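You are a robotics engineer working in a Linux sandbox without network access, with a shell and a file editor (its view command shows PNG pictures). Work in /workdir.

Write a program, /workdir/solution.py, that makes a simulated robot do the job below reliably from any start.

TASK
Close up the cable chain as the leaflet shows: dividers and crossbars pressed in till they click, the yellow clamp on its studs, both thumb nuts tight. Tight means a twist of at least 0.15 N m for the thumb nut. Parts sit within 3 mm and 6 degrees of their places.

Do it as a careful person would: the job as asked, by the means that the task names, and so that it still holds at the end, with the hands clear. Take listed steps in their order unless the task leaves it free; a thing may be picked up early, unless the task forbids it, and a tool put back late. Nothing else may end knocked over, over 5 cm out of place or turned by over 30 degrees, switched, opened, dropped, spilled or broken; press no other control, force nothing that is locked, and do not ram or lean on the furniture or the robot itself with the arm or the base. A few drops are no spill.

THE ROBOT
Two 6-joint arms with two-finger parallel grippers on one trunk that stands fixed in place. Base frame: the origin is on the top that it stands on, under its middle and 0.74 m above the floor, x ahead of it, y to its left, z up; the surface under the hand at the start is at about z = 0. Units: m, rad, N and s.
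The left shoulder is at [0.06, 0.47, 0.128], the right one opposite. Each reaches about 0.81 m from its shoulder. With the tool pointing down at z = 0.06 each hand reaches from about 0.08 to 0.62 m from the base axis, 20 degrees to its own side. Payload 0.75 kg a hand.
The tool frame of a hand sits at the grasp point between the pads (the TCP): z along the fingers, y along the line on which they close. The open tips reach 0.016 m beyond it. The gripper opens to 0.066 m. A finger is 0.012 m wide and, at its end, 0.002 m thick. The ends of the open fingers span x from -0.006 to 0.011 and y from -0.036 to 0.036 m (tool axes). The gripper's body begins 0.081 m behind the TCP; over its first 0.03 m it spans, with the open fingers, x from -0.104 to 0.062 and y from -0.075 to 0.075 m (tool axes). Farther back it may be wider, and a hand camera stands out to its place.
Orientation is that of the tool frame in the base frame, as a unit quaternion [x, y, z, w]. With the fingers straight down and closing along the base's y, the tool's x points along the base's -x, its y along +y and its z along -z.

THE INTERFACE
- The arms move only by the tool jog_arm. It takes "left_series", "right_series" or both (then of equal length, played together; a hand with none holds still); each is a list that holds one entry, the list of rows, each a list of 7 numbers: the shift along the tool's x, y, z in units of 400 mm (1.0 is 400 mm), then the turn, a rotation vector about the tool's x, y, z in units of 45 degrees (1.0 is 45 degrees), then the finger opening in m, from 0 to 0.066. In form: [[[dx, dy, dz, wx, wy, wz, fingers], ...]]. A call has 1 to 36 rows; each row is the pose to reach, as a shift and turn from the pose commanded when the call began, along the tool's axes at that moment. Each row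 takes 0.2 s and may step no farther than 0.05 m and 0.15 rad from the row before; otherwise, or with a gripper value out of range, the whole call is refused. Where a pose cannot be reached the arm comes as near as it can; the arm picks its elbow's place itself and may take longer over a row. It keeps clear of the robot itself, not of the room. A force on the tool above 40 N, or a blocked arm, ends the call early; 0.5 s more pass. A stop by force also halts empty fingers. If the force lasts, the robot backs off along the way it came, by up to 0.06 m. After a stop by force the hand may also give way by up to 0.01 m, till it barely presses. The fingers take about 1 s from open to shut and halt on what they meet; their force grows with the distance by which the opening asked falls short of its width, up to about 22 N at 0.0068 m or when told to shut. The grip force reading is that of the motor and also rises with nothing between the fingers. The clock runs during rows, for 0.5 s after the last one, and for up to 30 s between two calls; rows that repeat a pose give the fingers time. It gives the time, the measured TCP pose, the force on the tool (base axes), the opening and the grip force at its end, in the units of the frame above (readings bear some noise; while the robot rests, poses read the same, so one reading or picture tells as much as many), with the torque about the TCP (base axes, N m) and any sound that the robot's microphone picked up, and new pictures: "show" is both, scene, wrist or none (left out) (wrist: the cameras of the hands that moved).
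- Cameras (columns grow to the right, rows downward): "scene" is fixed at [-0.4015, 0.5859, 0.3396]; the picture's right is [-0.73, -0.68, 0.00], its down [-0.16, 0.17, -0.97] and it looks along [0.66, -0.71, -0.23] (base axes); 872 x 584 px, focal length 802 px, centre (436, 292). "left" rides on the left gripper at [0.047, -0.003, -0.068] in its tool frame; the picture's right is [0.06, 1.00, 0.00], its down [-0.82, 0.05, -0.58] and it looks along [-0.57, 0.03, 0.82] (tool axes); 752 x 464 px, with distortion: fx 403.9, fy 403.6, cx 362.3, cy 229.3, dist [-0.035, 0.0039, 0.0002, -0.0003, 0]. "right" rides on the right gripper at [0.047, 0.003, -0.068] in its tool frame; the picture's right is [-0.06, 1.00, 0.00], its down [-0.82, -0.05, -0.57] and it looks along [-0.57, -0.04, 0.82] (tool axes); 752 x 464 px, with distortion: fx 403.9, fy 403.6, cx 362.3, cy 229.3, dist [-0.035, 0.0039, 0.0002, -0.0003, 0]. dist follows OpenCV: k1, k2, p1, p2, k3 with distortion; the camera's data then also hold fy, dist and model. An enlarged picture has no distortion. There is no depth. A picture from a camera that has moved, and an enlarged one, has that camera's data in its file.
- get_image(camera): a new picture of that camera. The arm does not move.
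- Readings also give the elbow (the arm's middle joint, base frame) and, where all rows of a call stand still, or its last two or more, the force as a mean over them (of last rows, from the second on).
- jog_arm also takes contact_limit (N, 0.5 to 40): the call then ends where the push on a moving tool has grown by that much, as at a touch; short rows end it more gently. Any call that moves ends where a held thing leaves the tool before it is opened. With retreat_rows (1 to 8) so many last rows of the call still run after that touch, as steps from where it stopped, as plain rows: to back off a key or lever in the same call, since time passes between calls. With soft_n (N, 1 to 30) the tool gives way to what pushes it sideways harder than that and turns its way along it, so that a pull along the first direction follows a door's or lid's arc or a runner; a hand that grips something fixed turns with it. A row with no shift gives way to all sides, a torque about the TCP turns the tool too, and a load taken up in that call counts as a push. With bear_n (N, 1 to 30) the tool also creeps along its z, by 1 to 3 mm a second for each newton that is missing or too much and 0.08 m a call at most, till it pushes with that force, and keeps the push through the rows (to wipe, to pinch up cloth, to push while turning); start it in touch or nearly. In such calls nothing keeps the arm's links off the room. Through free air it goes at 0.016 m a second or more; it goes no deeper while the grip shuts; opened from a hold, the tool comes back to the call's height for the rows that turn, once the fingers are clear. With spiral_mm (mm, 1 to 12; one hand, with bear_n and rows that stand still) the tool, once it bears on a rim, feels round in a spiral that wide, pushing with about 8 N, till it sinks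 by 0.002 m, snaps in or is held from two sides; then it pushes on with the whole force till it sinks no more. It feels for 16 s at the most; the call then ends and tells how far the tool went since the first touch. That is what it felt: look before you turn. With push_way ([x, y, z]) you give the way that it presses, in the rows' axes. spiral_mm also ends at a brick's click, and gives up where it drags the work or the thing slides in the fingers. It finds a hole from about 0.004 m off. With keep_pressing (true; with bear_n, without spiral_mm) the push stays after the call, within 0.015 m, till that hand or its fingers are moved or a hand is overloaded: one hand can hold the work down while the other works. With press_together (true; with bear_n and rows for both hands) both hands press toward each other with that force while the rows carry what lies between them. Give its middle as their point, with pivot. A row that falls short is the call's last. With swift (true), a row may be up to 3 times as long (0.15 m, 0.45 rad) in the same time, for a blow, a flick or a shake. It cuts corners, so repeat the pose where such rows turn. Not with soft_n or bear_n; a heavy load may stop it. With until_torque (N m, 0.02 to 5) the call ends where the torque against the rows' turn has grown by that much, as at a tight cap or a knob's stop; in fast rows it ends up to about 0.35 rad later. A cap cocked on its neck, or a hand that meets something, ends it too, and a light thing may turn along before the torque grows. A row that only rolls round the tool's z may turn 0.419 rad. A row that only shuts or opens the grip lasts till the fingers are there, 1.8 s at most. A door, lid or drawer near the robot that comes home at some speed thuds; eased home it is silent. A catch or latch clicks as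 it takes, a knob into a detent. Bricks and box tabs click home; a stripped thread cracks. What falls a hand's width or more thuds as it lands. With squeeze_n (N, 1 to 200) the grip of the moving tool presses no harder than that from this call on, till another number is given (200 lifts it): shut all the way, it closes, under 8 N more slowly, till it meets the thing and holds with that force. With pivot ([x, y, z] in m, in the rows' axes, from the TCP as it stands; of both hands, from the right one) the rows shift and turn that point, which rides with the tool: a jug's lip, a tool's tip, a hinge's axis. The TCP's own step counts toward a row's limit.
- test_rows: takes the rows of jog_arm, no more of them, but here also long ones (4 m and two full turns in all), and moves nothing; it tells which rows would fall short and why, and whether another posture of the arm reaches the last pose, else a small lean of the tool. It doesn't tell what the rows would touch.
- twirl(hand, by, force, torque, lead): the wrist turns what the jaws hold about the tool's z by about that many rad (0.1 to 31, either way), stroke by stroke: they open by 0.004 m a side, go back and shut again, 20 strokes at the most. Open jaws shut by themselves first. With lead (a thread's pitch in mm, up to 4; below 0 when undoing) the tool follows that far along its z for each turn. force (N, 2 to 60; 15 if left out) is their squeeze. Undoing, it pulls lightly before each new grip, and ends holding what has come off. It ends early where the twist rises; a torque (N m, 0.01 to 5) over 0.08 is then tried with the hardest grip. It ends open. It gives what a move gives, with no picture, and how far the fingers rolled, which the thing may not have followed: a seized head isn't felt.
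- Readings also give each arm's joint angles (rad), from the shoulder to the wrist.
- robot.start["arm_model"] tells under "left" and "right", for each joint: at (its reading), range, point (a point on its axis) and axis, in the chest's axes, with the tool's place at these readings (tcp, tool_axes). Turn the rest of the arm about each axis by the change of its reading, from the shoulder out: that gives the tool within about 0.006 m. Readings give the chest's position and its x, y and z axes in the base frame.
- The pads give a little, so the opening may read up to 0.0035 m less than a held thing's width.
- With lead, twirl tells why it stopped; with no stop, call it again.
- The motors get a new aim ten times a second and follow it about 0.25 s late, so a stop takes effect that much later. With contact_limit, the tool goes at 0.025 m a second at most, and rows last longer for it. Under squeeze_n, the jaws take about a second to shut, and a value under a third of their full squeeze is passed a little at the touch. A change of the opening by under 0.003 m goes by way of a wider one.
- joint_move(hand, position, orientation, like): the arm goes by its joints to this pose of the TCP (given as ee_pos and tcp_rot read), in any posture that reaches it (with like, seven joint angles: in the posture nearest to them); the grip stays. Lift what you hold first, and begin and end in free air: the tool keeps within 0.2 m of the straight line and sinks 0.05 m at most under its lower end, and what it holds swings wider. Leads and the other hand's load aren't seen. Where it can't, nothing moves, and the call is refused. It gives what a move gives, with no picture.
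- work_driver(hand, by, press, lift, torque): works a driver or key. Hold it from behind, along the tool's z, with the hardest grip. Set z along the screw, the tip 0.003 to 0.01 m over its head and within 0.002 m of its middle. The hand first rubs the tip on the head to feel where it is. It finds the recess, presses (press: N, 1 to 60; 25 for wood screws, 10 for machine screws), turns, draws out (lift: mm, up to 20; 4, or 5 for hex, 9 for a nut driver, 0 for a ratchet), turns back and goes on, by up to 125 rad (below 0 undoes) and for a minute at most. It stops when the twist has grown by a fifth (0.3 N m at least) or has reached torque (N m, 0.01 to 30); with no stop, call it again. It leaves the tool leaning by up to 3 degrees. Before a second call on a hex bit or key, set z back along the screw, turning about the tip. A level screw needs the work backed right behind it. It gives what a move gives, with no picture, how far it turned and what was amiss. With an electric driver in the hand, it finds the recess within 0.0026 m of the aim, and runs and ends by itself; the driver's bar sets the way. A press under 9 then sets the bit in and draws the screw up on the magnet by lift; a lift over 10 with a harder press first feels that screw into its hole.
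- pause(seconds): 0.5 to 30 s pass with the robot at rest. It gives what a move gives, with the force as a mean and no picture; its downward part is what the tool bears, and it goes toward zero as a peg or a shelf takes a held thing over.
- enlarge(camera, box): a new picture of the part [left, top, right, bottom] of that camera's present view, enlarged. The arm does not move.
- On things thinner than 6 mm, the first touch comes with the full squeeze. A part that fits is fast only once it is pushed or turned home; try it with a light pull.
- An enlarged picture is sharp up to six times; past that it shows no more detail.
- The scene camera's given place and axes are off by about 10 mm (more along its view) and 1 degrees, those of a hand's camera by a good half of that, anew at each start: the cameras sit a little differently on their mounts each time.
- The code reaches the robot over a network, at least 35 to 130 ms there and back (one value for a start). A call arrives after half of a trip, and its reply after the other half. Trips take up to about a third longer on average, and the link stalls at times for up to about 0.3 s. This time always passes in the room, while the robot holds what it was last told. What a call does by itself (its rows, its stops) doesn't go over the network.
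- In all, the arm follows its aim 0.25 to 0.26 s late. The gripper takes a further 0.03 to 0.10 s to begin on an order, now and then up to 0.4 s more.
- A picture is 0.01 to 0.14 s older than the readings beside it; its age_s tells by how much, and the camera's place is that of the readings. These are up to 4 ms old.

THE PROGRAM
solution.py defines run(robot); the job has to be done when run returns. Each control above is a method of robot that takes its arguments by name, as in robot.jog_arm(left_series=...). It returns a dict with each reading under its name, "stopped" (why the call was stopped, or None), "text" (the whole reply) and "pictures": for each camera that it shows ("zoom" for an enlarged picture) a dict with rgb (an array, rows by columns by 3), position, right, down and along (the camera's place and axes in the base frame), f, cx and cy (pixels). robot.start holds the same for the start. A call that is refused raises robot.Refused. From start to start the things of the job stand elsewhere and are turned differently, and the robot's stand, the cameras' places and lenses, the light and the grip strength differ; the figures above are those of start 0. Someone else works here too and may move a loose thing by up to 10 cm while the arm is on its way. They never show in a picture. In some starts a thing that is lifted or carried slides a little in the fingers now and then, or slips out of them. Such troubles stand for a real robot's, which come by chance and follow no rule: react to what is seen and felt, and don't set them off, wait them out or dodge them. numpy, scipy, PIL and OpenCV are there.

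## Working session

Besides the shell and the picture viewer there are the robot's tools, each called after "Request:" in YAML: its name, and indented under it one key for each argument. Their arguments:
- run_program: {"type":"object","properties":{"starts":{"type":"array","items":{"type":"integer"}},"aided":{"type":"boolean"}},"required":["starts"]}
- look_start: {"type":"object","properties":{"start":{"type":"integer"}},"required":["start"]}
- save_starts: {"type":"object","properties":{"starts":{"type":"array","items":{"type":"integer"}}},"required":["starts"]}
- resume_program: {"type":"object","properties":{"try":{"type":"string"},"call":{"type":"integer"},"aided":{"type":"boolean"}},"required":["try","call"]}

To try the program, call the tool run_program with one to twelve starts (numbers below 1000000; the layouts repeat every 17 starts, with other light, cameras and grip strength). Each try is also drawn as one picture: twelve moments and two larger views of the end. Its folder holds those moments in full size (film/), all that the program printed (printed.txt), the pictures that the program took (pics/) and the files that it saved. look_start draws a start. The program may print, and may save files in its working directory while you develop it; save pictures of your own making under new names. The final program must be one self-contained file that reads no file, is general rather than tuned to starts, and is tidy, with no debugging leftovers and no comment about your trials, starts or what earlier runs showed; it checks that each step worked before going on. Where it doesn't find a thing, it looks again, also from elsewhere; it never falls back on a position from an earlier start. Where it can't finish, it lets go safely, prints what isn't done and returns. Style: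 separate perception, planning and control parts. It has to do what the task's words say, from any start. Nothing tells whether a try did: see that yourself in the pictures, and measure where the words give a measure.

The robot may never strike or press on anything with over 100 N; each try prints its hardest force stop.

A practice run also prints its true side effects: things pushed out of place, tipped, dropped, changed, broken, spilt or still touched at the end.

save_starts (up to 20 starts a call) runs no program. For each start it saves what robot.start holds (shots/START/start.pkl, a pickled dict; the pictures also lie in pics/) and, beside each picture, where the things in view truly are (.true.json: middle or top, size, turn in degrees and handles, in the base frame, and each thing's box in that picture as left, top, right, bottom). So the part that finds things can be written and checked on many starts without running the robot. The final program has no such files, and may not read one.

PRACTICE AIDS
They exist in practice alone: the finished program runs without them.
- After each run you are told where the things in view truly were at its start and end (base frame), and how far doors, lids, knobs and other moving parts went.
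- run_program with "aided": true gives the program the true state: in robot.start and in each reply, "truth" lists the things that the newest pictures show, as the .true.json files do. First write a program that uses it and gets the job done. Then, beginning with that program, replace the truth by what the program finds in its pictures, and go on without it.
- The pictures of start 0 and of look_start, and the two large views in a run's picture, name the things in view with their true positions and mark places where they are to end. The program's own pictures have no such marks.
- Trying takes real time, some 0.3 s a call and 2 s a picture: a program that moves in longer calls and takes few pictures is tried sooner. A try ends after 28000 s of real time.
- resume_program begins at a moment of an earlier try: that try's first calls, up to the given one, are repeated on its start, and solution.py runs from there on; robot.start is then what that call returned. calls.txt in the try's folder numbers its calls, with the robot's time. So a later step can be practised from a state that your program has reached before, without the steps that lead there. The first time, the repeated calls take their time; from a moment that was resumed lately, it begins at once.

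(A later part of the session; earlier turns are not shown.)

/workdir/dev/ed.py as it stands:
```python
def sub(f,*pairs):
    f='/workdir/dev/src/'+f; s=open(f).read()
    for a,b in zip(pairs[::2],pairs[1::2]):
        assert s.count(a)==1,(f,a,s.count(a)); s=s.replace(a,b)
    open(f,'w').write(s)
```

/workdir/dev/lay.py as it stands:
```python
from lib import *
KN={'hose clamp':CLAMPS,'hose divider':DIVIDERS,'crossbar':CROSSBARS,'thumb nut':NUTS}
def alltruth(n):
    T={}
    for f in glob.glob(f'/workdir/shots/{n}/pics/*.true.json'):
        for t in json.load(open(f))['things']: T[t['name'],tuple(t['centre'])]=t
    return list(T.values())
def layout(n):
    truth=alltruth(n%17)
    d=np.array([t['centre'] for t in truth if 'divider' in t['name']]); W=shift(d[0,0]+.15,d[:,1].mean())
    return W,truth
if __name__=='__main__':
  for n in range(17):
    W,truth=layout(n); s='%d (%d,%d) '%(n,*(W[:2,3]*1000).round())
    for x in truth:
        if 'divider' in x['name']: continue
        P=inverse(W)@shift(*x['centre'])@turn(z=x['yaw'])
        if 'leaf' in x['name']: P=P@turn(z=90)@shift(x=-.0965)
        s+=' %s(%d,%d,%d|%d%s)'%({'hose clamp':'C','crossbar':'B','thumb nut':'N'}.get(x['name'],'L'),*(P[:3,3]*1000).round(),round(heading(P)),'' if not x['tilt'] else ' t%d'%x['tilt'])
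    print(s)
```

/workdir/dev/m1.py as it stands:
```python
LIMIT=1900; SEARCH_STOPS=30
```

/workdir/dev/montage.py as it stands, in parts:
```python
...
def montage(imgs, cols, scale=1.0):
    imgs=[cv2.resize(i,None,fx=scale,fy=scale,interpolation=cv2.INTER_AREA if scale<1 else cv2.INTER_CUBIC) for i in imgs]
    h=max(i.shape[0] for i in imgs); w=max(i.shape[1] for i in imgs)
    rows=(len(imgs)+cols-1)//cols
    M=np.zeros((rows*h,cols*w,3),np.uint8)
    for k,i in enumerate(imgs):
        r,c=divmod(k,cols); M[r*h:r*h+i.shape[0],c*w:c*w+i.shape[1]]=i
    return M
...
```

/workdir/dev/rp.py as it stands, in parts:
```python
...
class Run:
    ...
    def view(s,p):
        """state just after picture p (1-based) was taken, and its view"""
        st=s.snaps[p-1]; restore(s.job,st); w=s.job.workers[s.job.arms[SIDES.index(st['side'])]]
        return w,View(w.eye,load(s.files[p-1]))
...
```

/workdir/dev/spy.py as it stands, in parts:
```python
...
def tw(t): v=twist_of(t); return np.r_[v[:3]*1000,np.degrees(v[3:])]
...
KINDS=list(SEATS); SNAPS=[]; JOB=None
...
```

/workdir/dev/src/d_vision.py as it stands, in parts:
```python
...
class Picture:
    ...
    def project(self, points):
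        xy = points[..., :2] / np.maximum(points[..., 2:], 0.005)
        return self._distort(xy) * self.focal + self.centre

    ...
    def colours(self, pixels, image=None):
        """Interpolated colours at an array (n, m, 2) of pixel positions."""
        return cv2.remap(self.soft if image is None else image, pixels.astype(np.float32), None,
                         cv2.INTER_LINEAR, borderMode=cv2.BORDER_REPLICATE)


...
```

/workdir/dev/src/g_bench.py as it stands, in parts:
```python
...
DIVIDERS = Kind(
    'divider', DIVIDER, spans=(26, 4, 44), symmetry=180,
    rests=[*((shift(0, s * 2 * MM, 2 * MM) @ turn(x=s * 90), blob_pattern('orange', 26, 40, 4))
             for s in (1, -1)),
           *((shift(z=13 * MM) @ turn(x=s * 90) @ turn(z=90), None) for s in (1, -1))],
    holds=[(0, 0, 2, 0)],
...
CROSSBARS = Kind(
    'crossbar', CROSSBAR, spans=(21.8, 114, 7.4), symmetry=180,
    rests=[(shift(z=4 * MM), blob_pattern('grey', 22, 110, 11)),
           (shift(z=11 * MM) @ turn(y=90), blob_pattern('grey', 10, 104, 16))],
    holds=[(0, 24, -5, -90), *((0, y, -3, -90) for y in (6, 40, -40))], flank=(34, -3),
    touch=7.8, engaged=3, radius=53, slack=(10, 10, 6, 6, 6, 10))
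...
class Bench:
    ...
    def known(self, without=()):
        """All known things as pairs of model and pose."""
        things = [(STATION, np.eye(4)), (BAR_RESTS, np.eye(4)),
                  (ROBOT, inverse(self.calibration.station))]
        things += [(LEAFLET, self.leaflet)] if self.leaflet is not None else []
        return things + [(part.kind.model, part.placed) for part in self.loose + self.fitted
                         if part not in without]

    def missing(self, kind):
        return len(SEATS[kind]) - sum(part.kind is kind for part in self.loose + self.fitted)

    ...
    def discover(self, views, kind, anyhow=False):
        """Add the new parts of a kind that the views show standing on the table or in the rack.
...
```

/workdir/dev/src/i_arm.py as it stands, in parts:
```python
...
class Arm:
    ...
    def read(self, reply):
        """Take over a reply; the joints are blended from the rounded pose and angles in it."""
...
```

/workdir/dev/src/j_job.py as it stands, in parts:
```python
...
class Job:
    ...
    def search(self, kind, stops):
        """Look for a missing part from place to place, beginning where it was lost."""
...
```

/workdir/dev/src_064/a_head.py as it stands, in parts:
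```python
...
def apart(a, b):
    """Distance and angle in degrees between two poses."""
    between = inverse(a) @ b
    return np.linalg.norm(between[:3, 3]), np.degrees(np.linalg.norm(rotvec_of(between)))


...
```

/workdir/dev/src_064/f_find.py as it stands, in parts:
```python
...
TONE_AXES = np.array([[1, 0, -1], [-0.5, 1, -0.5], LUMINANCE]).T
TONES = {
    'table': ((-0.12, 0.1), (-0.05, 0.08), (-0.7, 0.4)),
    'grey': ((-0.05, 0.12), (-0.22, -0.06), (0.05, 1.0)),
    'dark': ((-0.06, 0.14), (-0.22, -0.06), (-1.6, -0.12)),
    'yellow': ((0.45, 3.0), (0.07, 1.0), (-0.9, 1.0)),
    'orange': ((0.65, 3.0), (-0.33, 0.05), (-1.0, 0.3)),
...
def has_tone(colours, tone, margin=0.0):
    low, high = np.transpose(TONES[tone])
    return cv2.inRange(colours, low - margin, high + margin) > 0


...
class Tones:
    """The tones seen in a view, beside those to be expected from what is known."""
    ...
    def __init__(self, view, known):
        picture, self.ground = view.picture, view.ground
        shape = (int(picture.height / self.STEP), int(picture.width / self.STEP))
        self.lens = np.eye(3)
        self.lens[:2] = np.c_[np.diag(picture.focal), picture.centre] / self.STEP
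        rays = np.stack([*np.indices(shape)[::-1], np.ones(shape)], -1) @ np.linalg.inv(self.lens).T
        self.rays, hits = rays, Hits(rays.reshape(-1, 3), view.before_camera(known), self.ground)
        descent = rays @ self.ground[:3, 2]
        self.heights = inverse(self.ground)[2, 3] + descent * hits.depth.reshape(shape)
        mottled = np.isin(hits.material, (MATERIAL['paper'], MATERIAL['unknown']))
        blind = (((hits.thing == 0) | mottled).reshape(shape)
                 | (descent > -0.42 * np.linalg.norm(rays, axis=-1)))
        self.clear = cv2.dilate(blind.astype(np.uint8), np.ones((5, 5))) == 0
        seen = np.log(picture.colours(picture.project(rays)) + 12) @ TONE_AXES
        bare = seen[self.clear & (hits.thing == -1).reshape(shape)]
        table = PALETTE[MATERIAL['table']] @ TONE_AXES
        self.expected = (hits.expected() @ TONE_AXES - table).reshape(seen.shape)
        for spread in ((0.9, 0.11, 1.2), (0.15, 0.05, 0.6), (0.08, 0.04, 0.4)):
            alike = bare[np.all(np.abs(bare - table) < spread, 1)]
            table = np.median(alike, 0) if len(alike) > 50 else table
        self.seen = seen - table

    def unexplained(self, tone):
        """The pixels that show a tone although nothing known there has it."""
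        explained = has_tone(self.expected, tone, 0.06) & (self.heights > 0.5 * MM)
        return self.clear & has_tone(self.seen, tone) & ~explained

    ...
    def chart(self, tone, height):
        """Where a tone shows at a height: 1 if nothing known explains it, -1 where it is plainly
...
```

```bash
cd /workdir/dev; cat src/d_vision.py; cat spy.py | head -150
```

```text
# ======================================================================================
# Perception: cameras, ray casting and fitting models to pictures
# ======================================================================================

PALETTE = np.log(np.array(list(COLOURS.values()), float) + 12)
LUMINANCE = np.ones(3) / 3
SHADOWLESS = np.eye(3) - 0.5 * LUMINANCE    # halves what lightness adds to a colour's logarithm


class Picture:
    """One picture with its lens and the pose that its camera is said to have."""

    def __init__(self, data):
        self.rgb = np.asarray(data['rgb']).astype(np.float32)
        self.height, self.width = self.rgb.shape[:2]
        self.focal = np.array([data['f'], data.get('fy', data['f'])], float)
        self.centre = np.array([data['cx'], data['cy']], float) - 0.5
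        self.k1, self.k2, self.p1, self.p2, self.k3 = data.get('dist', np.zeros(5))
        axes = np.column_stack([data['right'], data['down'], data['along']])
        self.stated = pose(data['position'], Rotation.from_matrix(axes).as_rotvec())
        self.soft = cv2.GaussianBlur(self.rgb, (0, 0), 0.7)

    def _distort(self, xy):
        x, y = xy[..., 0], xy[..., 1]
        r2 = np.minimum(x * x + y * y, 2.5)
        radial = 1 + r2 * (self.k1 + r2 * (self.k2 + r2 * self.k3))
        return np.stack([x * radial + 2 * self.p1 * x * y + self.p2 * (r2 + 2 * x * x),
                         y * radial + 2 * self.p2 * x * y + self.p1 * (r2 + 2 * y * y)], -1)

    def project(self, points):
        xy = points[..., :2] / np.maximum(points[..., 2:], 0.005)
        return self._distort(xy) * self.focal + self.centre

    def rays(self, pixels):
        """Directions with unit depth through the given pixels."""
        seen = (np.asarray(pixels, float) - self.centre) / self.focal
        xy = seen.copy()
        for _ in range(4):
            xy += seen - self._distort(xy)
        return np.concatenate([xy, np.ones_like(xy[..., :1])], -1)

    def holds(self, pixels, margin=0):
        return np.all((pixels >= margin)
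                      & (pixels <= np.array([self.width, self.height]) - 1 - margin), -1)

    def colours(self, pixels, image=None):
        """Interpolated colours at an array (n, m, 2) of pixel positions."""
        return cv2.remap(self.soft if image is None else image, pixels.astype(np.float32), None,
                         cv2.INTER_LINEAR, borderMode=cv2.BORDER_REPLICATE)


class Hits:
    """What rays meet first among things, given as pairs of model and pose in the camera frame.

    `ground` is a pose in the camera frame whose x-y plane is the table top.
    """

    def __init__(self, rays, things, ground):
        up = ground[:3, 2]
        slope = rays @ up
        self.depth = np.where(slope < -1e-3, ground[:3, 3] @ up / np.minimum(slope, -1e-3), 9.0)
        self.material = np.full(len(rays), MATERIAL['table'])
        self.normal = np.tile(up, (len(rays), 1))
        self.thing = np.full(len(rays), -1)
        self.solid = np.full(len(rays), -1)
        for index, (model, placed) in enumerate(things):
            self._cast(rays, index, model, placed)
        self.upward = self.normal @ up

    def _cast(self, rays, index, model, placed):
        eye = inverse(placed)[:3, 3]
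        corners = carry(placed, model.corners)
        flat = corners[:, :2] / np.maximum(corners[:, 2:], 1e-4)
        lows = np.minimum.reduceat(flat, model.first_corner)
        highs = np.maximum.reduceat(flat, model.first_corner)
        farthest = np.maximum.reduceat(corners[:, 2], model.first_corner)
        x, y = rays[:, 0].copy(), rays[:, 1].copy()
        local = rays @ placed[:3, :3]
        for k, solid in enumerate(model.solids):
            if farthest[k] < 0.005:
                continue
            near = np.flatnonzero((x >= lows[k, 0]) & (x <= highs[k, 0])
                                  & (y >= lows[k, 1]) & (y <= highs[k, 1]))
            if not len(near):
                continue
            slope = local[near] @ solid.normals.T
            slope[np.abs(slope) < 1e-12] = 1e-12
            reach = (solid.offsets - solid.normals @ eye) / slope
            entries = np.where(slope < 0, reach, -np.inf)
            entry = entries.max(1)
            hit = ((entry < np.where(slope > 0, reach, np.inf).min(1)) & (entry > 0)
                   & (entry < self.depth[near]))
            near = near[hit]
            self.depth[near] = entry[hit]
            self.material[near] = solid.material
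            self.normal[near] = solid.normals[entries[hit].argmax(1)] @ placed[:3, :3].T
            self.thing[near], self.solid[near] = index, k

    def expected(self):
        """Logarithm of the colour to expect: faces are darker the less they face the ceiling."""
        return PALETTE[self.material] + 0.55 * (np.clip(self.upward, 0, 1)[:, None] - 1)


class Outline:
    """Points on the visible edges of one thing, with the colours to expect on their two sides."""

    def __init__(self, picture, things, ground, which=0, spacing=5.0, clear=2.0):
        model, placed = things[which]
        edge, along = self._spread(picture, model, placed, spacing)
        direction = model.ends[edge, 1] - model.ends[edge, 0]
        points = model.ends[edge, 0] + along[:, None] * direction
        seen = carry(placed, points)
        pixels = picture.project(seen)
        tangent = unit(picture.project(carry(placed, points + 1e-4 * unit(direction))) - pixels)
        normals = tangent[:, ::-1] * [1, -1]
        offsets = np.array([-clear, -0.3, 0.3, clear])
        hits = Hits(picture.rays(pixels + offsets[:, None, None] * normals).reshape(-1, 3),
                    things, ground)
        material, depth = hits.material.reshape(4, -1), hits.depth.reshape(4, -1)
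        colour = hits.expected().reshape(4, -1, 3)
        own = ((hits.thing.reshape(4, -1) == which)
               & (hits.solid.reshape(4, -1) == model.owner[edge]))
        keep = ((own[1] | own[2]) & (np.minimum(depth[1], depth[2]) > seen[:, 2] - 3 * MM)
                & (material[0] == material[1]) & (material[2] == material[3])
                & (np.abs(colour[0] - colour[1]).max(1) < 0.25)
                & (np.abs(colour[2] - colour[3]).max(1) < 0.25)
                & (np.linalg.norm(np.exp(colour[1]) - np.exp(colour[2]), axis=1) > 17)
                & np.all(material != MATERIAL['unknown'], 0))
        for side in (1, 2):
            keep &= own[side] | (material[side] != MATERIAL['finger'])
        self.edge, self.along = edge[keep], along[keep]
        self.points, self.normals = points[keep], normals[keep]
        self.colours = colour[1:3, keep]
        self.crease = (own[1] & own[2])[keep]

    @staticmethod
    def _spread(picture, model, placed, spacing):
        """Edge numbers and fractions along them for points about `spacing` pixels apart."""
        eye = inverse(placed)[:3, 3]
        facing = np.einsum('esk,ek->es', model.side_normals, eye - model.ends[:, 0]) > 0
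        edges = np.flatnonzero(np.where(model.sharp, facing.any(1), facing.sum(1) == 1))
        ends = carry(placed, model.ends[edges])
        length = np.linalg.norm(ends[:, 1] - ends[:, 0], axis=1)
        probes = np.maximum(3, length / (0.4 * MM)).astype(int)
        edge = np.repeat(np.arange(len(edges)), probes)
        first = np.cumsum(probes) - probes
        along = (np.arange(len(edge)) - first[edge] + 0.5) / probes[edge]
        points = ends[edge, 0] + along[:, None] * (ends[edge, 1] - ends[edge, 0])
        pixels = picture.project(points)
        steps = np.r_[0, np.linalg.norm(np.diff(pixels, axis=0), axis=1)]
        steps[first] = steps[first + 1]
        usable = (points[:, 2] > 0.02) & picture.holds(pixels, 4)
        marks = np.floor(np.cumsum(steps * usable) / spacing)
        chosen = np.r_[False, np.diff(marks) > 0]
        return edges[edge[chosen]], along[chosen]

    def match(self, picture, placed, reach):
        """Look up to `reach` pixels across each edge for the colour step that it should make.

        Returns for each point the offsets of the likeliest steps, how well each one matches
        (0 to 1) and how crisp it is.
        """
        pixels = picture.project(carry(placed, self.points))
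        offsets = np.arange(-reach - 3, reach + 3.1, 0.5)
        line = pixels[:, None] + offsets[None, :, None] * self.normals[:, None]
        aside = 1.2 * (self.normals[:, ::-1] * [1, -1])[:, None]
        profile = (picture.colours(line - aside) + picture.colours(line)
                   + picture.colours(line + aside)) / 3
        logs = np.log(profile + 12)
        before, after = logs[:, 2:-10], logs[:, 10:-2]
        cast = np.median(np.r_[logs[:, :len(offsets) // 2 - 3].mean(1) - self.colours[0],
                               logs[:, len(offsets) // 2 + 4:].mean(1) - self.colours[1]], axis=0)
        wanted = (self.colours[1] - self.colours[0]) @ SHADOWLESS
        step = np.einsum('ntk,nk->nt', (after - before) @ SHADOWLESS,
                         wanted / np.square(wanted).sum(1, keepdims=True))
        step[self.crease] = np.abs(step[self.crease])
        misfit = 0.0
        for seen, colour in ((before, self.colours[0]), (after, self.colours[1])):
            error = seen - (colour + cast)[:, None]
            light = error @ LUMINANCE
            misfit += (light / 0.7) ** 2 + np.square((error - light[..., None]) / 0.45).sum(2)
        way = unit(profile[:, 10:-2] - profile[:, 2:-10])
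        slope = np.einsum('ntk,ntk->nt', profile[:, 7:-5] - profile[:, 5:-7], way)
        a, b, c = slope[:, :-2], slope[:, 1:-1], slope[:, 2:]
        distinct = np.linalg.norm(after - before, axis=2) > 0.15
        score = (np.clip(step, 0, 1) * np.exp(-misfit / 2) * distinct)[:, 1:-1]
        score *= (b >= a) & (b > c) & (b > 2.0) & (score > 0.06) & picture.holds(line[:, 7:-7], 2)
        places = offsets[7:-7] + np.clip(0.25 * (a - c) / np.minimum(a - 2 * b + c, -1e-6), -1, 1)
        best = np.argsort(-score, axis=1)[:, :1 + reach // 3]
        return (np.take_along_axis(values, best, 1)
                for values in (places, score, np.clip(b / 12, 0.1, 1)))

    def rates(self, picture, placed):
        """How far each point moves across its edge (pixels) with each change of the pose."""
        seen = carry(placed, self.points)
        across = self.normals * picture.focal / seen[:, 2:]
        pull = np.c_[across, -(across * seen[:, :2]).sum(1) / seen[:, 2]] @ placed[:3, :3]
        return np.c_[pull, np.cross(self.points, pull)]

    def shares(self):
        """Weights by which all directions of the outline count alike, and creases less."""
        spread = np.linalg.inv(self.normals.T @ self.normals + 10 * np.eye(2))
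        rarity = np.einsum('nk,nk->n', self.normals @ spread, self.normals)
        rarity[self.crease] *= 0.3
        return rarity / rarity.sum()


class Fit:
    """The pose of a thing, and how well a picture bears it out.

    `support` is the share of its outline that was found, `count` the number of those points.
    """

    def __init__(self, placed, support=0.0, count=0, doubt=np.eye(6)):
        self.placed, self.support, self.count, self.doubt = placed, support, count, doubt
        self.merit = support ** 2 * count

    @property
    def pinned(self):
        """Whether the edges found fix the position in all directions, as parallel ones do not."""
        return np.linalg.eigvalsh(self.doubt[:3, :3]).max() < (6 * MM) ** 2


SCATTER = np.vstack([np.zeros(6), np.random.default_rng(0).standard_normal((47, 6))])


def settle(picture, outline, placed, guess, prior, reach):
    """Bring an outline onto the edges within `reach` pixels of it.

    Robust Gauss-Newton steps run from many scattered poses at once, and the best outcome wins.
    """
    places, score, crispness = outline.match(picture, placed, reach)
    weight = crispness * score / (score.max(1, keepdims=True) + 1e-9)
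    rates = outline.rates(picture, placed)
    products = np.einsum('ni,nj->nij', rates, rates).reshape(-1, 36)
    strayed = twist_of(inverse(guess) @ placed)
    spread = np.linalg.inv(products.mean(0).reshape(6, 6) / (0.3 * reach) ** 2 + prior)
    steps = SCATTER[:1 if reach <= 3 else None] @ np.linalg.cholesky(spread).T
    for scale in np.geomspace(max(0.3 * reach, 1.5), 0.9, 8):
        error = (steps @ rates.T)[..., None] - places
        trust = weight / np.square(scale + np.square(error) / scale)
        normal = (trust.sum(2) @ products).reshape(-1, 6, 6) + prior
        slope = (trust * error).sum(2) @ rates + (steps + strayed) @ prior
        steps -= np.linalg.solve(normal, slope[..., None])[..., 0]
    error = np.abs((steps @ rates.T)[..., None] - places)
    merit = (np.sqrt(score) * np.exp(-np.square(error) / 2)).max(2) @ outline.shares()
    surprise = ((steps + strayed) @ prior * (steps + strayed)).sum(1)
    best = np.argmax(merit - 0.05 * np.log1p(surprise / 4))
    agree = np.any((score > 0) & (error[best] < 1.0), 1)
    return Fit(placed @ pose(*np.split(steps[best], 2)), agree @ outline.shares(), agree.sum(),
               np.linalg.inv(normal[best]))


def fit_edges(picture, model, guess, slack, others=(), ground=None, reaches=(12, 6, 3),
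              start=None, spacing=5.0):
    """Fit a model's pose in the camera frame to the edges in a picture.

    `slack` tells how far (m and rad, in the model's axes) the pose may lie from `guess`, as six
    numbers or as a covariance. Without `ground` the table is the model's own x-y plane.
    """
    prior = np.linalg.inv(slack if np.ndim(slack) == 2 else np.diag(np.square(slack)))
    fit = Fit(guess if start is None else start)
    for reach in reaches:
        outline = Outline(picture, [(model, fit.placed), *others],
                          fit.placed if ground is None else ground, spacing=spacing)
        if len(outline.points) < 8:
            return Fit(guess)
        fit = settle(picture, outline, fit.placed, guess, prior, reach)
    return fit
import pickle, time, traceback
np.set_printoptions(precision=1,suppress=True,linewidth=220)
def tw(t): v=twist_of(t); return np.r_[v[:3]*1000,np.degrees(v[3:])]
def extra(r):
    return ' | '.join(l for l in r['text'].split('\n') if not l.startswith(('left_','right_','stopped','chest','time_s','left joints','right joints')))
TRACE=open('trace.txt','w'); SPY=None; LIMIT=1400
def say(*a):
    print('[%d %.0fs p%d]'%(len(SPY.log),SPY.last['time_s'],SPY.pics),*a,file=TRACE,flush=True)
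class Spy:
    def __init__(s,r):
        global SPY; SPY=s; s._r=r; s.start=r.start; s.Refused=r.Refused; s.log=[]; s.last=r.start; s.pics=0
    def __getattr__(s,name):
        def call(**kw):
            if s.last['time_s']>LIMIT: raise TimeoutError
            r=getattr(s._r,name)(**kw); s.last=r if 'time_s' in r else s.last; s.pics+=len(r.get('pictures',{}))
            s.log.append((name,kw,{**{k:v for k,v in r.items() if k!='pictures'},'shown':list(r.get('pictures',{}))}))
            if name not in('get_image','test_rows') and (r['stopped'] or 'heard' in r['text'] or 'reach' in r['text']): say('   !',(r['stopped'] or '')[:90],extra(r)[:160] if not r['stopped'] else r.get('heard'))
            return r
        return call
    def save(s): pickle.dump(s.log,open('log.pkl','wb'))
def hook(cls,name,after=None,before=None):
    f=getattr(cls,name)
    def g(self,*a,**k):
        if before: before(self,*a,**k)
        r=f(self,*a,**k)
        if after: after(self,r,*a,**k)
        return r
    setattr(cls,name,g)
KINDS=list(SEATS); SNAPS=[]; JOB=None
def state(job):
    c=job.calibration; b=job.bench; P=lambda L:[(KINDS.index(p.kind),p.placed,p.failed_holds) for p in L]
    return dict(cal=(c.state.copy(),c.doubt.copy(),c.first_guess,dict(c.last_joints)),loose=P(b.loose),fitted=P(b.fitted),leaflet=b.leaflet,
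        arms=[dict(opening=a.opening,bias=a.bias.copy(),command=a.command,joints=a.joints,gap=a.gap) for a in job.arms],
        workers=[(w.eye.mount,w.load and KINDS.index(w.load.kind),w.grip) for w in job.workers.values()],busy=job.busy and job.arms.index(job.busy.arm),
        sounds=list(job.ear.sounds),call=len(SPY.log),pic=SPY.pics)
def restore(job,st):
    c=job.calibration; b=job.bench; c.state,c.doubt,c.first_guess,c.last_joints=pickle.loads(pickle.dumps(st['cal']))
    def P(L):
        out=[]
        for k,pl,f in L: out.append(Part(KINDS[k],pl)); out[-1].failed_holds=list(f)
        return out
    b.loose,b.fitted,b.leaflet=P(st['loose']),P(st['fitted']),st['leaflet']
    job.ear.sounds[:]=st.get('sounds',['snap']*sum(p.kind in CLICKING for p in b.fitted))
    for a,d in zip(job.arms,st['arms']): a.__dict__.update(pickle.loads(pickle.dumps(d)))
    for w,(m,l,g) in zip(job.workers.values(),st['workers']): w.eye.mount,w.grip=m,g; w.load=None if l is None else Part(KINDS[l],np.eye(4))
    job.busy=None if st['busy'] is None else job.workers[job.arms[st['busy']]]
    for k,seats in job.open_seats.items(): seats[:]=[s for s in seats if not any(p.kind is k and np.allclose(p.placed[:3,3],s[:3,3],atol=.004) for p in b.fitted)]
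def keep(job): global JOB; JOB=job
hook(Job,'__init__',lambda j,r,*a: keep(j))
hook(Eye,'shoot',lambda e,r: SNAPS.append(dict(state(JOB),side=e.arm.side,tag='pic')))
def _fit_part(j,kind,seat): SNAPS.append(dict(state(j),tag='part')); say('=====',kind.name,seat[:3,3]*1000)
hook(Job,'fit_part',before=_fit_part)
hook(Job,'survey',lambda j,r: say('survey',tw(j.calibration.station),[j.bench.missing(k) for k in KINDS],'leaflet',None if j.bench.leaflet is None else tw(j.bench.leaflet),*['\n    %s %s'%(p.kind.name,tw(p.placed)) for p in j.bench.loose if p.kind is not DIVIDERS]))
def _learn(b,view,fit):
    if fit.count: say('    sight %.2f %d'%(fit.support,fit.count),tw(inverse(fit.placed)@view.hand)[:3]-tw(view.hand)[:3])
hook(Bench,'_learn',before=_learn)
QUIET=[]
hook(Bench,'discover',lambda b,r,views,kind,**k: [JOB.busy and say('    found',p.kind.name,tw(p.placed),'tilt %.0f'%tilt(p.placed)) for p in b.loose[QUIET.pop():]],lambda b,*a,**k: QUIET.append(len(b.loose)))
hook(Bench,'fit',lambda b,r,view,part,*a,**k: b.calibration.last_joints and JOB.busy and not QUIET and say('    fit',part.kind.name,*(('%.2f %d'%(r.support,r.count),'at',r.placed[:3,3]*1000,'change',tw(inverse(part.placed)@r.placed)) if r else ('NONE at',part.placed[:3,3]*1000))))
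hook(Worker,'approach',before=lambda w,p: say(' approach',w.arm.side,'cost %.1f margin %.0f final %s'%(p.cost,p.margin*1000,p.final),'part',p.part.placed[:3,3]*1000,'hold',carry(inverse(p.grip),FINGERTIP)*1000,'yaw %.0f>%.0f lean %.0f'%(heading(p.grasp@DOWN),heading(p.goal@inverse(p.grip)@DOWN),np.degrees(np.arcsin((p.goal@inverse(p.grip))[2,0]))) if p.goal is not None else 'OVERTURNED'))
hook(Worker,'pick',lambda w,r,p: say(' picked gap %.1f'%(w.arm.gap*1000),tw(w.grip@inverse(p.grip))))
GOAL=None
def _ins(w,goal): global GOAL; GOAL=goal
hook(Worker,'insert',before=_ins); hook(Worker,'lay_down',before=_ins)
def _rel(a):
    w=JOB.workers[a]
    return ('load',np.r_[(a.hand@w.grip-GOAL)[:3,3]*1000,np.degrees(rotvec_of(a.hand@w.grip@inverse(GOAL)))]) if w.load and GOAL is not None else ('tips',a.fingertips*1000)
N0=0
def _aim0(a,*x,**k): global N0; N0=len(SPY.log)
hook(Arm,'aim',lambda a,r,held,goal,radius,**k: say('    aim %d calls'%(len(SPY.log)-N0),a.landing(held,goal,radius)[0]*1000),_aim0)
hook(Arm,'sink',lambda a,r,depth,force=0: say('    sink %.1f %dN'%(depth*1000,force),*_rel(a),'F',np.array(a.reply[a.side+'_wrist_force'])))
hook(Arm,'roll',lambda a,r,angle,**k: angle>0 and say('    roll',r,'j %.2f twist %.2f gap %.1f'%(a.joints[5],a.twist,a.gap*1000),carry(a.hand,(0,0,.016))*1000))
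hook(Worker,'tighten',lambda w,r: say('  tighten',r,'twist %.2f'%w.arm.twist))
for _n in ('release','lay_down','press_on','inspect','screw'): hook(Worker,_n,before=lambda w,*a,_n=_n: say(' ',_n))
hook(Job,'recover',before=lambda j: say(' RECOVER')); hook(Job,'search',before=lambda j,k,n: say(' SEARCH',k.name,[BEHIND_CHAIN,*j.bench.losses[k]][-1]*1000))
_mi=Mishap.__init__
def _mishap(s,*a): _mi(s,*a); say(' MISHAP',*a)
Mishap.__init__=_mishap
_attempt=attempt
def attempt(step,*a):
    r=_attempt(step,*a)
    if r is not None and not isinstance(r,Mishap): say('Error',''.join(traceback.format_exception(r)))
    return r
_run=run
def run(robot):
    robot=Spy(robot); t=time.process_time()
    try: (globals().get('go') or _run)(robot)
    except Exception as e: say(traceback.format_exc()); print('CRASH',repr(e))
    finally:
        robot.save(); pickle.dump(SNAPS,open('snaps.pkl','wb')); print('calls',len(robot.log),'pics',robot.pics,'cpu %.0f'%(time.process_time()-t))
hook(Arm,'move',lambda a,r,*h,**k: say('    move',a.side[0],'off',(a.hand-h[-1])[:3,3]*1000,'bias',(a.bias*1000).round()))
hook(Arm,'meets_itself',lambda a,r,h: r and say('    self-collision',h[:3,3]*1000))
hook(Worker,'take_over',lambda w,r,g,b,grip: say(' TOOK OVER gap %.1f %.1f'%(w.arm.gap*1000,g.arm.gap*1000),tw(inverse(g.arm.hand@b)@w.arm.hand),w.arm.joints,g.arm.joints))
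hook(Planner,'way_out',lambda p,r,part: r.any() and say('    way out',r*1000))
```

```bash
cd /workdir/dev; cat rp.py; cat t64.py; cat t65.py; ls -la ../runs/070_start276/pics | head -20
```

```text
from lay import *
KINDS=list(SEATS)
class FR: pass
_src=open(D+'/spy.py').read(); exec(_src[_src.index('def restore'):_src.index('def keep')])
class Run:
    def __init__(s,name):
        s.dir=glob.glob('/workdir/runs/'+name+'*')[0]; s.n=int(s.dir.split('start')[-1])
        s.snaps=[x for x in pickle.load(open(s.dir+'/snaps.pkl','rb')) if x['tag']=='pic']
        fs=sorted(glob.glob(s.dir+'/pics/*.png')); s.files=fs[len(fs)-len(s.snaps):]
        R=FR(); R.start=pickle.load(open(f'/workdir/shots/{s.n%17}/start.pkl','rb')); s.job=Job(R)
    def view(s,p):
        """state just after picture p (1-based) was taken, and its view"""
        st=s.snaps[p-1]; restore(s.job,st); w=s.job.workers[s.job.arms[SIDES.index(st['side'])]]
        return w,View(w.eye,load(s.files[p-1]))
def crop(view,model,placed,known,size=170,scale=4,draw=True):
    g=view.ground; c=view.picture.project(carry(g@placed,np.zeros(3)))
    im=overlay(view.picture,[(model,g@placed)]+view.before_camera(known),g,which=(0,) if draw else (),scale=scale)
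    x0=int(np.clip(c[0]-size/2,0,752-size)); y0=int(np.clip(c[1]-size/2,0,464-size))
    return im[y0*scale:(y0+size)*scale,x0*scale:(x0+size)*scale]
import os
from rp import *
import re,time
# every discovery made in stored search pictures, marked true if the run went on to confirm it from near by
def spread(f): return 1000*np.sqrt(np.linalg.eigvalsh(f.doubt[:3,:3]).max())
FITS={}
_fit=Bench.fit
def fit(b,view,part,*a,**k):
    r=_fit(b,view,part,*a,**k)
    if r: FITS[tuple(np.round(r.placed[:3,3],6))]=r
    return r
Bench.fit=fit
def trial(R,p,kind):
    w,v=R.view(p); B=R.job.bench; B.sight(v); n=len(B.loose); B.losses[kind]=[np.zeros(3)]; FITS.clear()
    B.discover([v],kind,True)
    return [(q,FITS.get(tuple(np.round(q.placed[:3,3],6)))) for q in B.loose[n:]]
def show(tag,q,f): print(tag,q.kind.name,(q.placed[:3,3]*1000).round(),'tilt %.0f'%tilt(q.placed),f and 'sup %.2f n %d spread %.1f'%(f.support,f.count,spread(f)),flush=True)
if __name__=='__main__':
  for d in sorted(glob.glob('/workdir/runs/0[56]*')):
    name=d.split('/')[-1]
    if not os.path.exists(d+'/snaps.pkl') or name<sys.argv[1] or name>sys.argv[2]: continue
    L=open(d+'/trace.txt').read().split('\n'); R=None; done=set()
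    for i,l in enumerate(L):
        m=re.match(r'\[\d+ \d+s p(\d+)\]\s+found (\D+?) \[',l)
        if m and (m[1],m[2]) not in done:
            done.add((m[1],m[2])); R=R or Run(name); kind=[k for k in KINDS if k.name==m[2]][0]
            nxt=next((x for x in L[i:] if ' fit '+kind.name in x),'')
            nxt=nxt.split(kind.name)[-1].split()[0] if nxt else '-'
            try:
                r=trial(R,int(m[1]),kind)
                for q,f in r: show('%s p%s next %s'%(name,m[1],nxt),q,f)
                if not r: print(name,'p'+m[1],'next',nxt,kind.name,'NOT FOUND')
            except Exception as e: print(name,m[1],repr(e))
from t64 import *
R=Run(sys.argv[1]); t=time.time()
for p in range(int(sys.argv[2]),min(int(sys.argv[3]),len(R.snaps))+1,int(sys.argv[4])):
    for kind in KINDS:
        for q,f in trial(R,p,kind): show('%s p%d'%(sys.argv[1],p),q,f)
print('done %.0fs'%(time.time()-t))
total 51492
drwxr-xr-x 2 agent agent  12288 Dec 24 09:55 .
drwxr-xr-x 4 agent agent   4096 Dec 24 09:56 ..
-rw-r--r-- 1 agent agent    274 Jan  1  1970 000_left.json
-rw-r--r-- 1 agent agent 397570 Jan  1  1970 000_left.png
-rw-r--r-- 1 agent agent    275 Jan  1  1970 000_right.json
-rw-r--r-- 1 agent agent 417859 Jan  1  1970 000_right.png
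-rw-r--r-- 1 agent agent    198 Jan  1  1970 000_scene.json
-rw-r--r-- 1 agent agent 750950 Jan  1  1970 000_scene.png
-rw-r--r-- 1 agent agent    278 Jan  1  1970 006_left.json
-rw-r--r-- 1 agent agent 352534 Jan  1  1970 006_left.png
-rw-r--r-- 1 agent agent    275 Jan  1  1970 008_left.json
-rw-r--r-- 1 agent agent 399241 Jan  1  1970 008_left.png
-rw-r--r-- 1 agent agent    276 Jan  1  1970 011_left.json
-rw-r--r-- 1 agent agent 373311 Jan  1  1970 011_left.png
-rw-r--r-- 1 agent agent    277 Jan  1  1970 013_left.json
-rw-r--r-- 1 agent agent 380962 Jan  1  1970 013_left.png
-rw-r--r-- 1 agent agent    279 Jan  1  1970 016_left.json
-rw-r--r-- 1 agent agent 420026 Jan  1  1970 016_left.png
-rw-r--r-- 1 agent agent    278 Jan  1  1970 018_left.json
```

```bash
cd /workdir/dev; cat > t70.py <<'E'
from rp import *
def survey_views(R):
    vs=[R.view(p)[1] for p in range(1,13)]
    R.view(13); B=R.job.bench; found=B.loose; B.loose=[]; B.fitted=[]
    return vs,found
if __name__=='__main__':
    R=Run(sys.argv[1]); vs,found=survey_views(R); B=R.job.bench; ims=[]
    for v in vs[:6]:
        T=Tones(v,B.known()); s=T.seen
        bright=T.clear&(s[...,2]>0.2)
        print(np.percentile(s[bright],[5,25,50,75,95],axis=0).T.round(2).tolist())
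        im=np.zeros(s.shape[:2]+(3,),np.uint8); im[T.clear]=60; im[T.clear&has_tone(s,'table')]=(0,120,0); im[T.clear&has_tone(s,'grey')]=(0,0,200); im[T.unexplained('grey')]=255
        ims.append(cv2.resize(im,None,fx=2,fy=2,interpolation=0))
    cv2.imwrite('/tmp/m.png',montage(ims,3,0.62))
    tones=[Tones(v,B.known()) for v in vs]; rest,pattern=CROSSBARS.rests[0]
    charts=np.array([e.chart('grey',pattern.height) for e in tones])
    for sc,pl in pattern.search({'grey':np.clip(charts.sum(0),-1,1)},0.2): print(round(sc,2),tw(pl))
E
python3 t70.py 070_start276; grep -n "COLOURS" -A14 src/c_models.py src/b_solid.py | head -40
```

```text
[[0.05, 0.07, 0.08, 0.1, 0.15], [-0.11, -0.1, -0.09, -0.09, -0.08], [0.23, 0.29, 0.31, 0.31, 0.33]]
[[0.04, 0.04, 0.05, 0.08, 0.11], [-0.11, -0.11, -0.11, -0.09, -0.08], [0.24, 0.33, 0.36, 0.38, 0.41]]
[[0.08, 0.09, 0.11, 0.17, 0.22], [-0.13, -0.1, -0.09, -0.08, -0.07], [0.21, 0.24, 0.25, 0.26, 0.29]]
[[0.04, 0.12, 0.13, 0.15, 0.18], [-0.11, -0.1, -0.09, -0.09, -0.08], [0.24, 0.3, 0.34, 0.35, 0.36]]
[[0.09, 0.11, 0.15, 0.2, 0.26], [-0.15, -0.12, -0.1, -0.08, -0.07], [0.23, 0.25, 0.26, 0.28, 0.3]]
[[0.04, 0.04, 0.04, 0.06, 0.18], [-0.11, -0.11, -0.11, -0.11, -0.09], [0.22, 0.29, 0.31, 0.32, 0.33]]
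0.99 [ -2.5 335.    0.    0.    0.    0. ]
0.98 [120.  312.5   0.    0.    0.  -10. ]
0.75 [-50.  332.5   0.    0.    0.    0. ]
0.44 [435.  337.5   0.    0.    0.  -90. ]
0.36 [-482.5 -202.5    0.     0.     0.     0. ]
0.29 [445. 360.   0.   0.   0. -50.]
0.28 [-95.  332.5   0.    0.    0.    0. ]
0.26 [-27.5 347.5   0.    0.    0.  -40. ]
src/b_solid.py:6:COLOURS = {
src/b_solid.py-7-    'table': (115, 135, 115), 'shade': (56, 64, 55), 'plate': (66, 66, 62), 'grey': (171, 175, 167),
src/b_solid.py-8-    'floor': (111, 111, 105), 'hole': (30, 32, 29), 'red': (140, 42, 39),
src/b_solid.py-9-    'green': (66, 150, 98), 'blue': (56, 94, 152), 'brass': (192, 158, 57),
src/b_solid.py-10-    'yellow': (194, 181, 57), 'steel': (135, 133, 121), 'stud': (118, 118, 107),
src/b_solid.py-11-    'pin': (96, 96, 87), 'rack': (202, 197, 173), 'orange': (174, 105, 48),
src/b_solid.py-12-    'finger': (30, 30, 26), 'nut': (70, 70, 66), 'bore': (77, 63, 15), 'wood': (168, 126, 85),
src/b_solid.py-13-    'paper': (360, 355, 325), 'unknown': (100, 100, 100),
src/b_solid.py-14-}
src/b_solid.py:15:MATERIAL = {name: index for index, name in enumerate(COLOURS)}
src/b_solid.py-16-
src/b_solid.py-17-
src/b_solid.py-18-class Solid:
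src/b_solid.py-19-    """A convex body between two matching rings of corners, given in mm."""
src/b_solid.py-20-
src/b_solid.py-21-    def __init__(self, material, ring_a, ring_b, smooth=False):
src/b_solid.py-22-        self.material = MATERIAL[material]
src/b_solid.py-23-        self.corners = np.vstack([ring_a, ring_b]) * MM
src/b_solid.py-24-        count = len(ring_a)
src/b_solid.py-25-        ring = np.arange(count)
src/b_solid.py-26-        after = (ring + 1) % count
src/b_solid.py-27-        faces = [[i, j, j + count, i + count] for i, j in zip(ring, after)] + [ring, ring + count]
src/b_solid.py-28-        middle = self.corners.mean(0)
src/b_solid.py-29-        self.normals, self.offsets = np.zeros((count + 2, 3)), np.zeros(count + 2)
```

View /tmp/m.png

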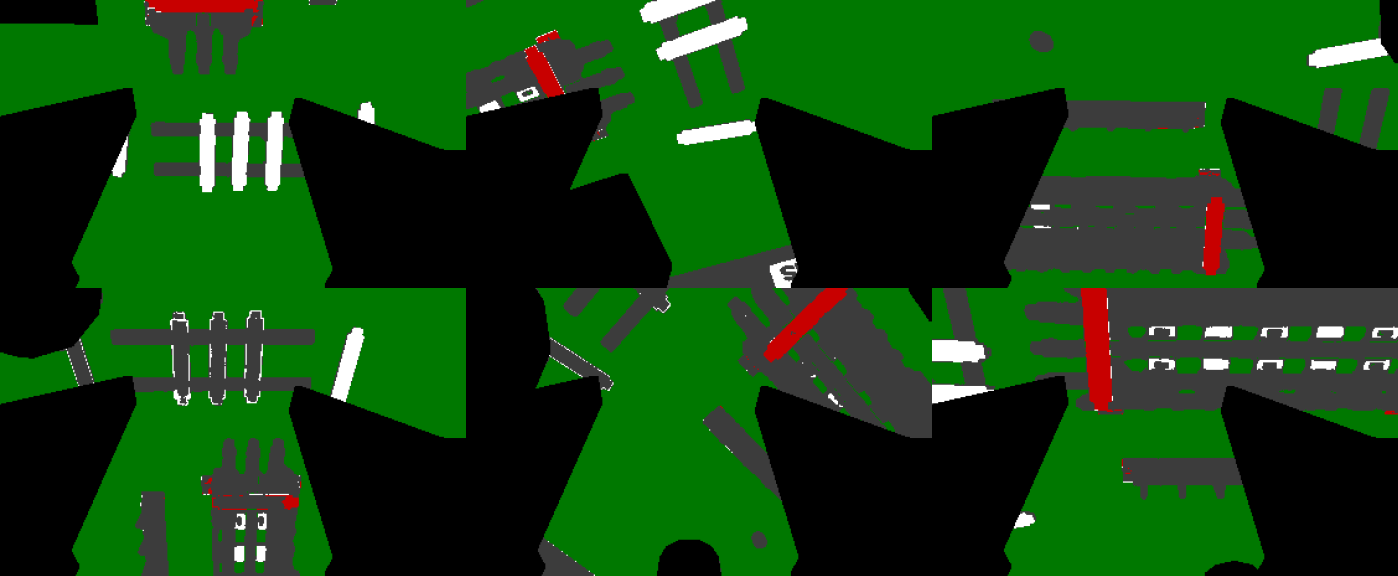

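```bash
cd /workdir/dev; cat > t71.py <<'E'
from t70 import *
R=Run(sys.argv[1]); vs,found=survey_views(R); B=R.job.bench
for k,v in enumerate(vs[:6]):
    T=Tones(v,B.known()); s=T.seen; rgb=v.picture.colours(v.picture.project(T.rays))
    bright=T.clear&(s[...,2]>0.26)&(T.heights<0.012); tab=T.clear&has_tone(s,'table')
    print(k+1,'bars',np.percentile(rgb[bright],[10,50,90],axis=0).round().tolist(),'table',np.median(rgb[tab],0).round())
E
python3 t71.py 070_start276; grep -n "has_tone\|\.seen\|TONES" src/*.py
```

```text
1 bars [[205.0, 239.0, 253.0], [211.0, 247.0, 255.0], [213.0, 250.0, 255.0]] table [141. 191. 186.]
2 bars [[192.0, 226.0, 241.0], [201.0, 236.0, 253.0], [209.0, 245.0, 255.0]] table [129. 175. 170.]
3 bars [[228.0, 252.0, 252.0], [236.0, 255.0, 255.0], [247.0, 255.0, 255.0]] table [152. 204. 200.]
4 bars [[202.0, 237.0, 249.0], [223.0, 255.0, 255.0], [230.0, 255.0, 255.0]] table [139. 187. 183.]
5 bars [[226.0, 254.0, 254.0], [234.0, 255.0, 255.0], [255.0, 255.0, 255.0]] table [153. 205. 201.]
6 bars [[199.0, 230.0, 230.0], [203.0, 236.0, 253.0], [214.0, 242.0, 255.0]] table [132. 178. 175.]
src/f_find.py:10:TONES = {
src/f_find.py:27:def has_tone(colours, tone, margin=0.0):
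src/f_find.py:28:    low, high = np.transpose(TONES[tone])
src/f_find.py:201:        self.seen = seen - table
src/f_find.py:205:        explained = has_tone(self.expected, tone, 0.06) & (self.heights > 0.5 * MM)
src/f_find.py:206:        return self.clear & has_tone(self.seen, tone) & ~explained
src/f_find.py:219:        absent = self.clear & ~has_tone(self.seen, tone) & (self.heights < 0.012)
```

```bash
cd /workdir/dev; cat > t72.py <<'E'
import glob,cv2,numpy as np,os
rows={}
for d in sorted(glob.glob('/workdir/runs/0*')):
    n=int(d.split('start')[-1]) if 'start' in d else -1
    if n in rows: continue
    r={}
    for side in ('left','right'):
        fs=sorted(glob.glob(d+'/pics/*_%s.png'%side))[:7]
        if len(fs)<7: continue
        meds=[]
        for f in fs[1:]:
            im=cv2.imread(f)[::4,::4,::-1].astype(float); L=np.log(im+12); g=L[...,1]-0.5*(L[...,0]+L[...,2])
            m=(g>0.07)&(g<0.25)&(im.mean(-1)>60)
            if m.sum()>500: meds.append(np.median(im[m],0))
        if meds: r[side]=np.array(meds)
    if r: rows[n]=(os.path.basename(d),r)
out=[(m.max(),m.min(),name,side,m[m.max(1).argmax()],m[m.min(1).argmin()]) for name,r in rows.values() for side,m in r.items()]
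print(len(out))
for o in sorted(out,key=lambda o:-o[0])[:14]: print(o[2],o[3],o[4])
print()
for o in sorted(out,key=lambda o:o[1])[:8]: print(o[2],o[3],o[5])
print(np.percentile([o[0] for o in out],[5,25,50,75,90,95,99]))
E
python3 t72.py
```

```text
240
069_start257 right [173. 216. 201.]
046_start221 left [185. 207. 191.]
044_start210 right [172. 204. 190.]
069_start257 left [164. 204. 191.]
070_start276 left [151. 203. 199.]
065_start246 left [176. 202. 187.]
029_start109 right [180. 201. 178.]
065_start253 right [167. 200. 177.]
029_start103 right [179. 199. 171.]
035_start160 right [167. 199. 183.]
070_start279 left [177. 199. 167.]
030_start117 right [173. 198. 181.]
028_start0 right [182. 197. 169.]
045_start211 left [170. 197. 182.]

004_start4 left [ 92. 102.  89.]
038_start197 right [ 92. 114. 105.]
004_start4 right [ 97. 107.  93.]
030_start112 left [ 95. 109.  93.]
069_start258 right [ 94. 114. 103.]
029_start104 left [ 96. 114. 101.]
031_start128 right [ 97. 117. 107.]
029_start106 left [ 99. 119. 107.]
[136.95 149.75 160.   173.   188.   197.05 204.  ]
```

```bash
cd /workdir/dev; rm -rf src_070; cp -r src src_070; cat lay.py | head -30; cat > _e.py <<'E'
from ed import sub
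sub('f_find.py',
"""        seen = np.log(picture.colours(picture.project(rays)) + 12) @ TONE_AXES
""",
"""        colours = picture.colours(picture.project(rays))
        seen = np.log(colours + 12) @ TONE_AXES
""",
"""        self.seen = seen - table

""",
"""        self.seen = seen - table
        # Overexposure takes away a colour's hue. Of the parts, only grey ones get that bright.
        burnt = (colours.max(-1) > 250) & (colours.min(-1) > 170)
        self.seen[burnt, :2] = np.mean(TONES['grey'][:2], 1)

""")
E
python3 _e.py; python3 build.py spy.py m1.py; python3 t70.py 070_start276
```

```text
from lib import *
KN={'hose clamp':CLAMPS,'hose divider':DIVIDERS,'crossbar':CROSSBARS,'thumb nut':NUTS}
def alltruth(n):
    T={}
    for f in glob.glob(f'/workdir/shots/{n}/pics/*.true.json'):
        for t in json.load(open(f))['things']: T[t['name'],tuple(t['centre'])]=t
    return list(T.values())
def layout(n):
    truth=alltruth(n%17)
    d=np.array([t['centre'] for t in truth if 'divider' in t['name']]); W=shift(d[0,0]+.15,d[:,1].mean())
    return W,truth
if __name__=='__main__':
  for n in range(17):
    W,truth=layout(n); s='%d (%d,%d) '%(n,*(W[:2,3]*1000).round())
    for x in truth:
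        if 'divider' in x['name']: continue
        P=inverse(W)@shift(*x['centre'])@turn(z=x['yaw'])
        if 'leaf' in x['name']: P=P@turn(z=90)@shift(x=-.0965)
        s+=' %s(%d,%d,%d|%d%s)'%({'hose clamp':'C','crossbar':'B','thumb nut':'N'}.get(x['name'],'L'),*(P[:3,3]*1000).round(),round(heading(P)),'' if not x['tilt'] else ' t%d'%x['tilt'])
    print(s)
built 2587
[[0.03, 0.03, 0.03, 0.03, 0.1], [-0.14, -0.14, -0.14, -0.14, -0.1], [0.23, 0.29, 0.31, 0.31, 0.33]]
[[0.03, 0.03, 0.03, 0.04, 0.1], [-0.14, -0.14, -0.14, -0.11, -0.1], [0.24, 0.33, 0.36, 0.38, 0.41]]
[[0.03, 0.03, 0.03, 0.03, 0.17], [-0.14, -0.14, -0.14, -0.14, -0.1], [0.21, 0.24, 0.25, 0.26, 0.29]]
[[0.03, 0.03, 0.03, 0.03, 0.16], [-0.14, -0.14, -0.14, -0.14, -0.09], [0.24, 0.3, 0.34, 0.35, 0.36]]
[[0.03, 0.03, 0.03, 0.03, 0.16], [-0.14, -0.14, -0.14, -0.14, -0.1], [0.23, 0.25, 0.26, 0.28, 0.3]]
[[0.03, 0.03, 0.03, 0.05, 0.18], [-0.14, -0.14, -0.14, -0.11, -0.09], [0.22, 0.29, 0.31, 0.32, 0.33]]
0.99 [ -2.5 335.    0.    0.    0.    0. ]
0.98 [-50.  332.5   0.    0.    0.    0. ]
0.98 [-97.5 332.5   0.    0.    0.    0. ]
0.98 [120.  312.5   0.    0.    0.  -10. ]
0.81 [-227.5  312.5    0.     0.     0.    10. ]
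0.67 [-485.  130.    0.    0.    0.    0.]
0.44 [435.  337.5   0.    0.    0.  -90. ]
0.36 [-482.5 -202.5    0.     0.     0.     0. ]
```

```bash
cd /workdir/dev; grep -h "survey" ../runs/0[4-7]*/trace.txt /dev/null -H | sed 's/..\/runs\///; s/\/trace.txt:/ /' | grep -v "\[0, 0, 0, 0\]" | awk '{print $1, $0}' | sed -E 's/^([^ ]+) .*(\[[0-9-]+, [0-9-]+, [0-9-]+, [0-9-]+\]).*/\1 \2/' | head -60; grep -l survey ../runs/0[4-7]*/trace.txt | wc -l
```

```text
049_start225 [0, 0, 1, 0]
065_start246 [1, 0, 0, 0]
065_start249 [1, 0, 0, 0]
069_start266 [1, 0, 0, 0]
070_start276 [0, 2, 0, 0]
69
```

```bash
cd /workdir/dev; cat > t73.py <<'E'
from t70 import *
import os,sys
names=[os.path.basename(d) for d in sorted(glob.glob('/workdir/runs/0*')) if sys.argv[1]<=os.path.basename(d)<=sys.argv[2] and os.path.exists(d+'/snaps.pkl')]
for name in names[int(sys.argv[3])::2]:
    try:
        tr=open('/workdir/runs/'+name+'/trace.txt').read()
        if 'p12] survey' not in tr: continue
        R=Run(name); vs,found=survey_views(R); B=R.job.bench
        for k in KINDS[1:]: B.discover(vs,k)
        new=[(p.kind.name,tw(p.placed).round()) for p in B.loose if not any(q.kind is p.kind and apart(q.placed,p.placed)[0]<0.02 for q in found)]
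        gone=[(p.kind.name,tw(p.placed).round()) for p in found if p.kind is not DIVIDERS and not any(q.kind is p.kind and apart(q.placed,p.placed)[0]<0.02 for q in B.loose)]
        print(name,[B.missing(k) for k in KINDS[1:]],'NEW' if new else '',*new,'GONE' if gone else '',*gone,flush=True)
    except Exception as e: print(name,repr(e))
E
(OMP_NUM_THREADS=1 timeout 560 python3 t73.py 044 071 0 > /tmp/a0.txt &  OMP_NUM_THREADS=1 timeout 560 python3 t73.py 044 071 1 > /tmp/a1.txt; wait); cat /tmp/a0.txt /tmp/a1.txt | wc -l; cat /tmp/a0.txt /tmp/a1.txt | grep -v "\[0, 0, 0\]  *$"
```

```text
69
049_start220 [0, -1, 0] NEW ('clamp', array([   2., -216.,    7.,   -1.,   -1.,  -90.])) 
049_start225 [0, 0, 0] NEW ('clamp', array([ 72., -83.,   9.,   0.,  -0.,   0.])) 
065_start246 [0, 0, 0] NEW ('crossbar', array([-256.,  177.,   28.,   -8.,   15.,   21.])) GONE ('crossbar', array([-254.,  194.,    5.,    0.,   -1.,   23.]))
070_start276 [0, 0, 0] NEW ('crossbar', array([-96., 331.,  14.,   1.,  -2.,  -0.])) ('crossbar', array([-230.,  319.,    2.,   -1.,   -0.,   11.])) 
070_start280 [0, 0, 0] NEW ('crossbar', array([-255.,  194.,    4.,    0.,   -1.,   23.])) GONE ('crossbar', array([-256.,  177.,   29.,   -7.,   16.,   21.]))
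```

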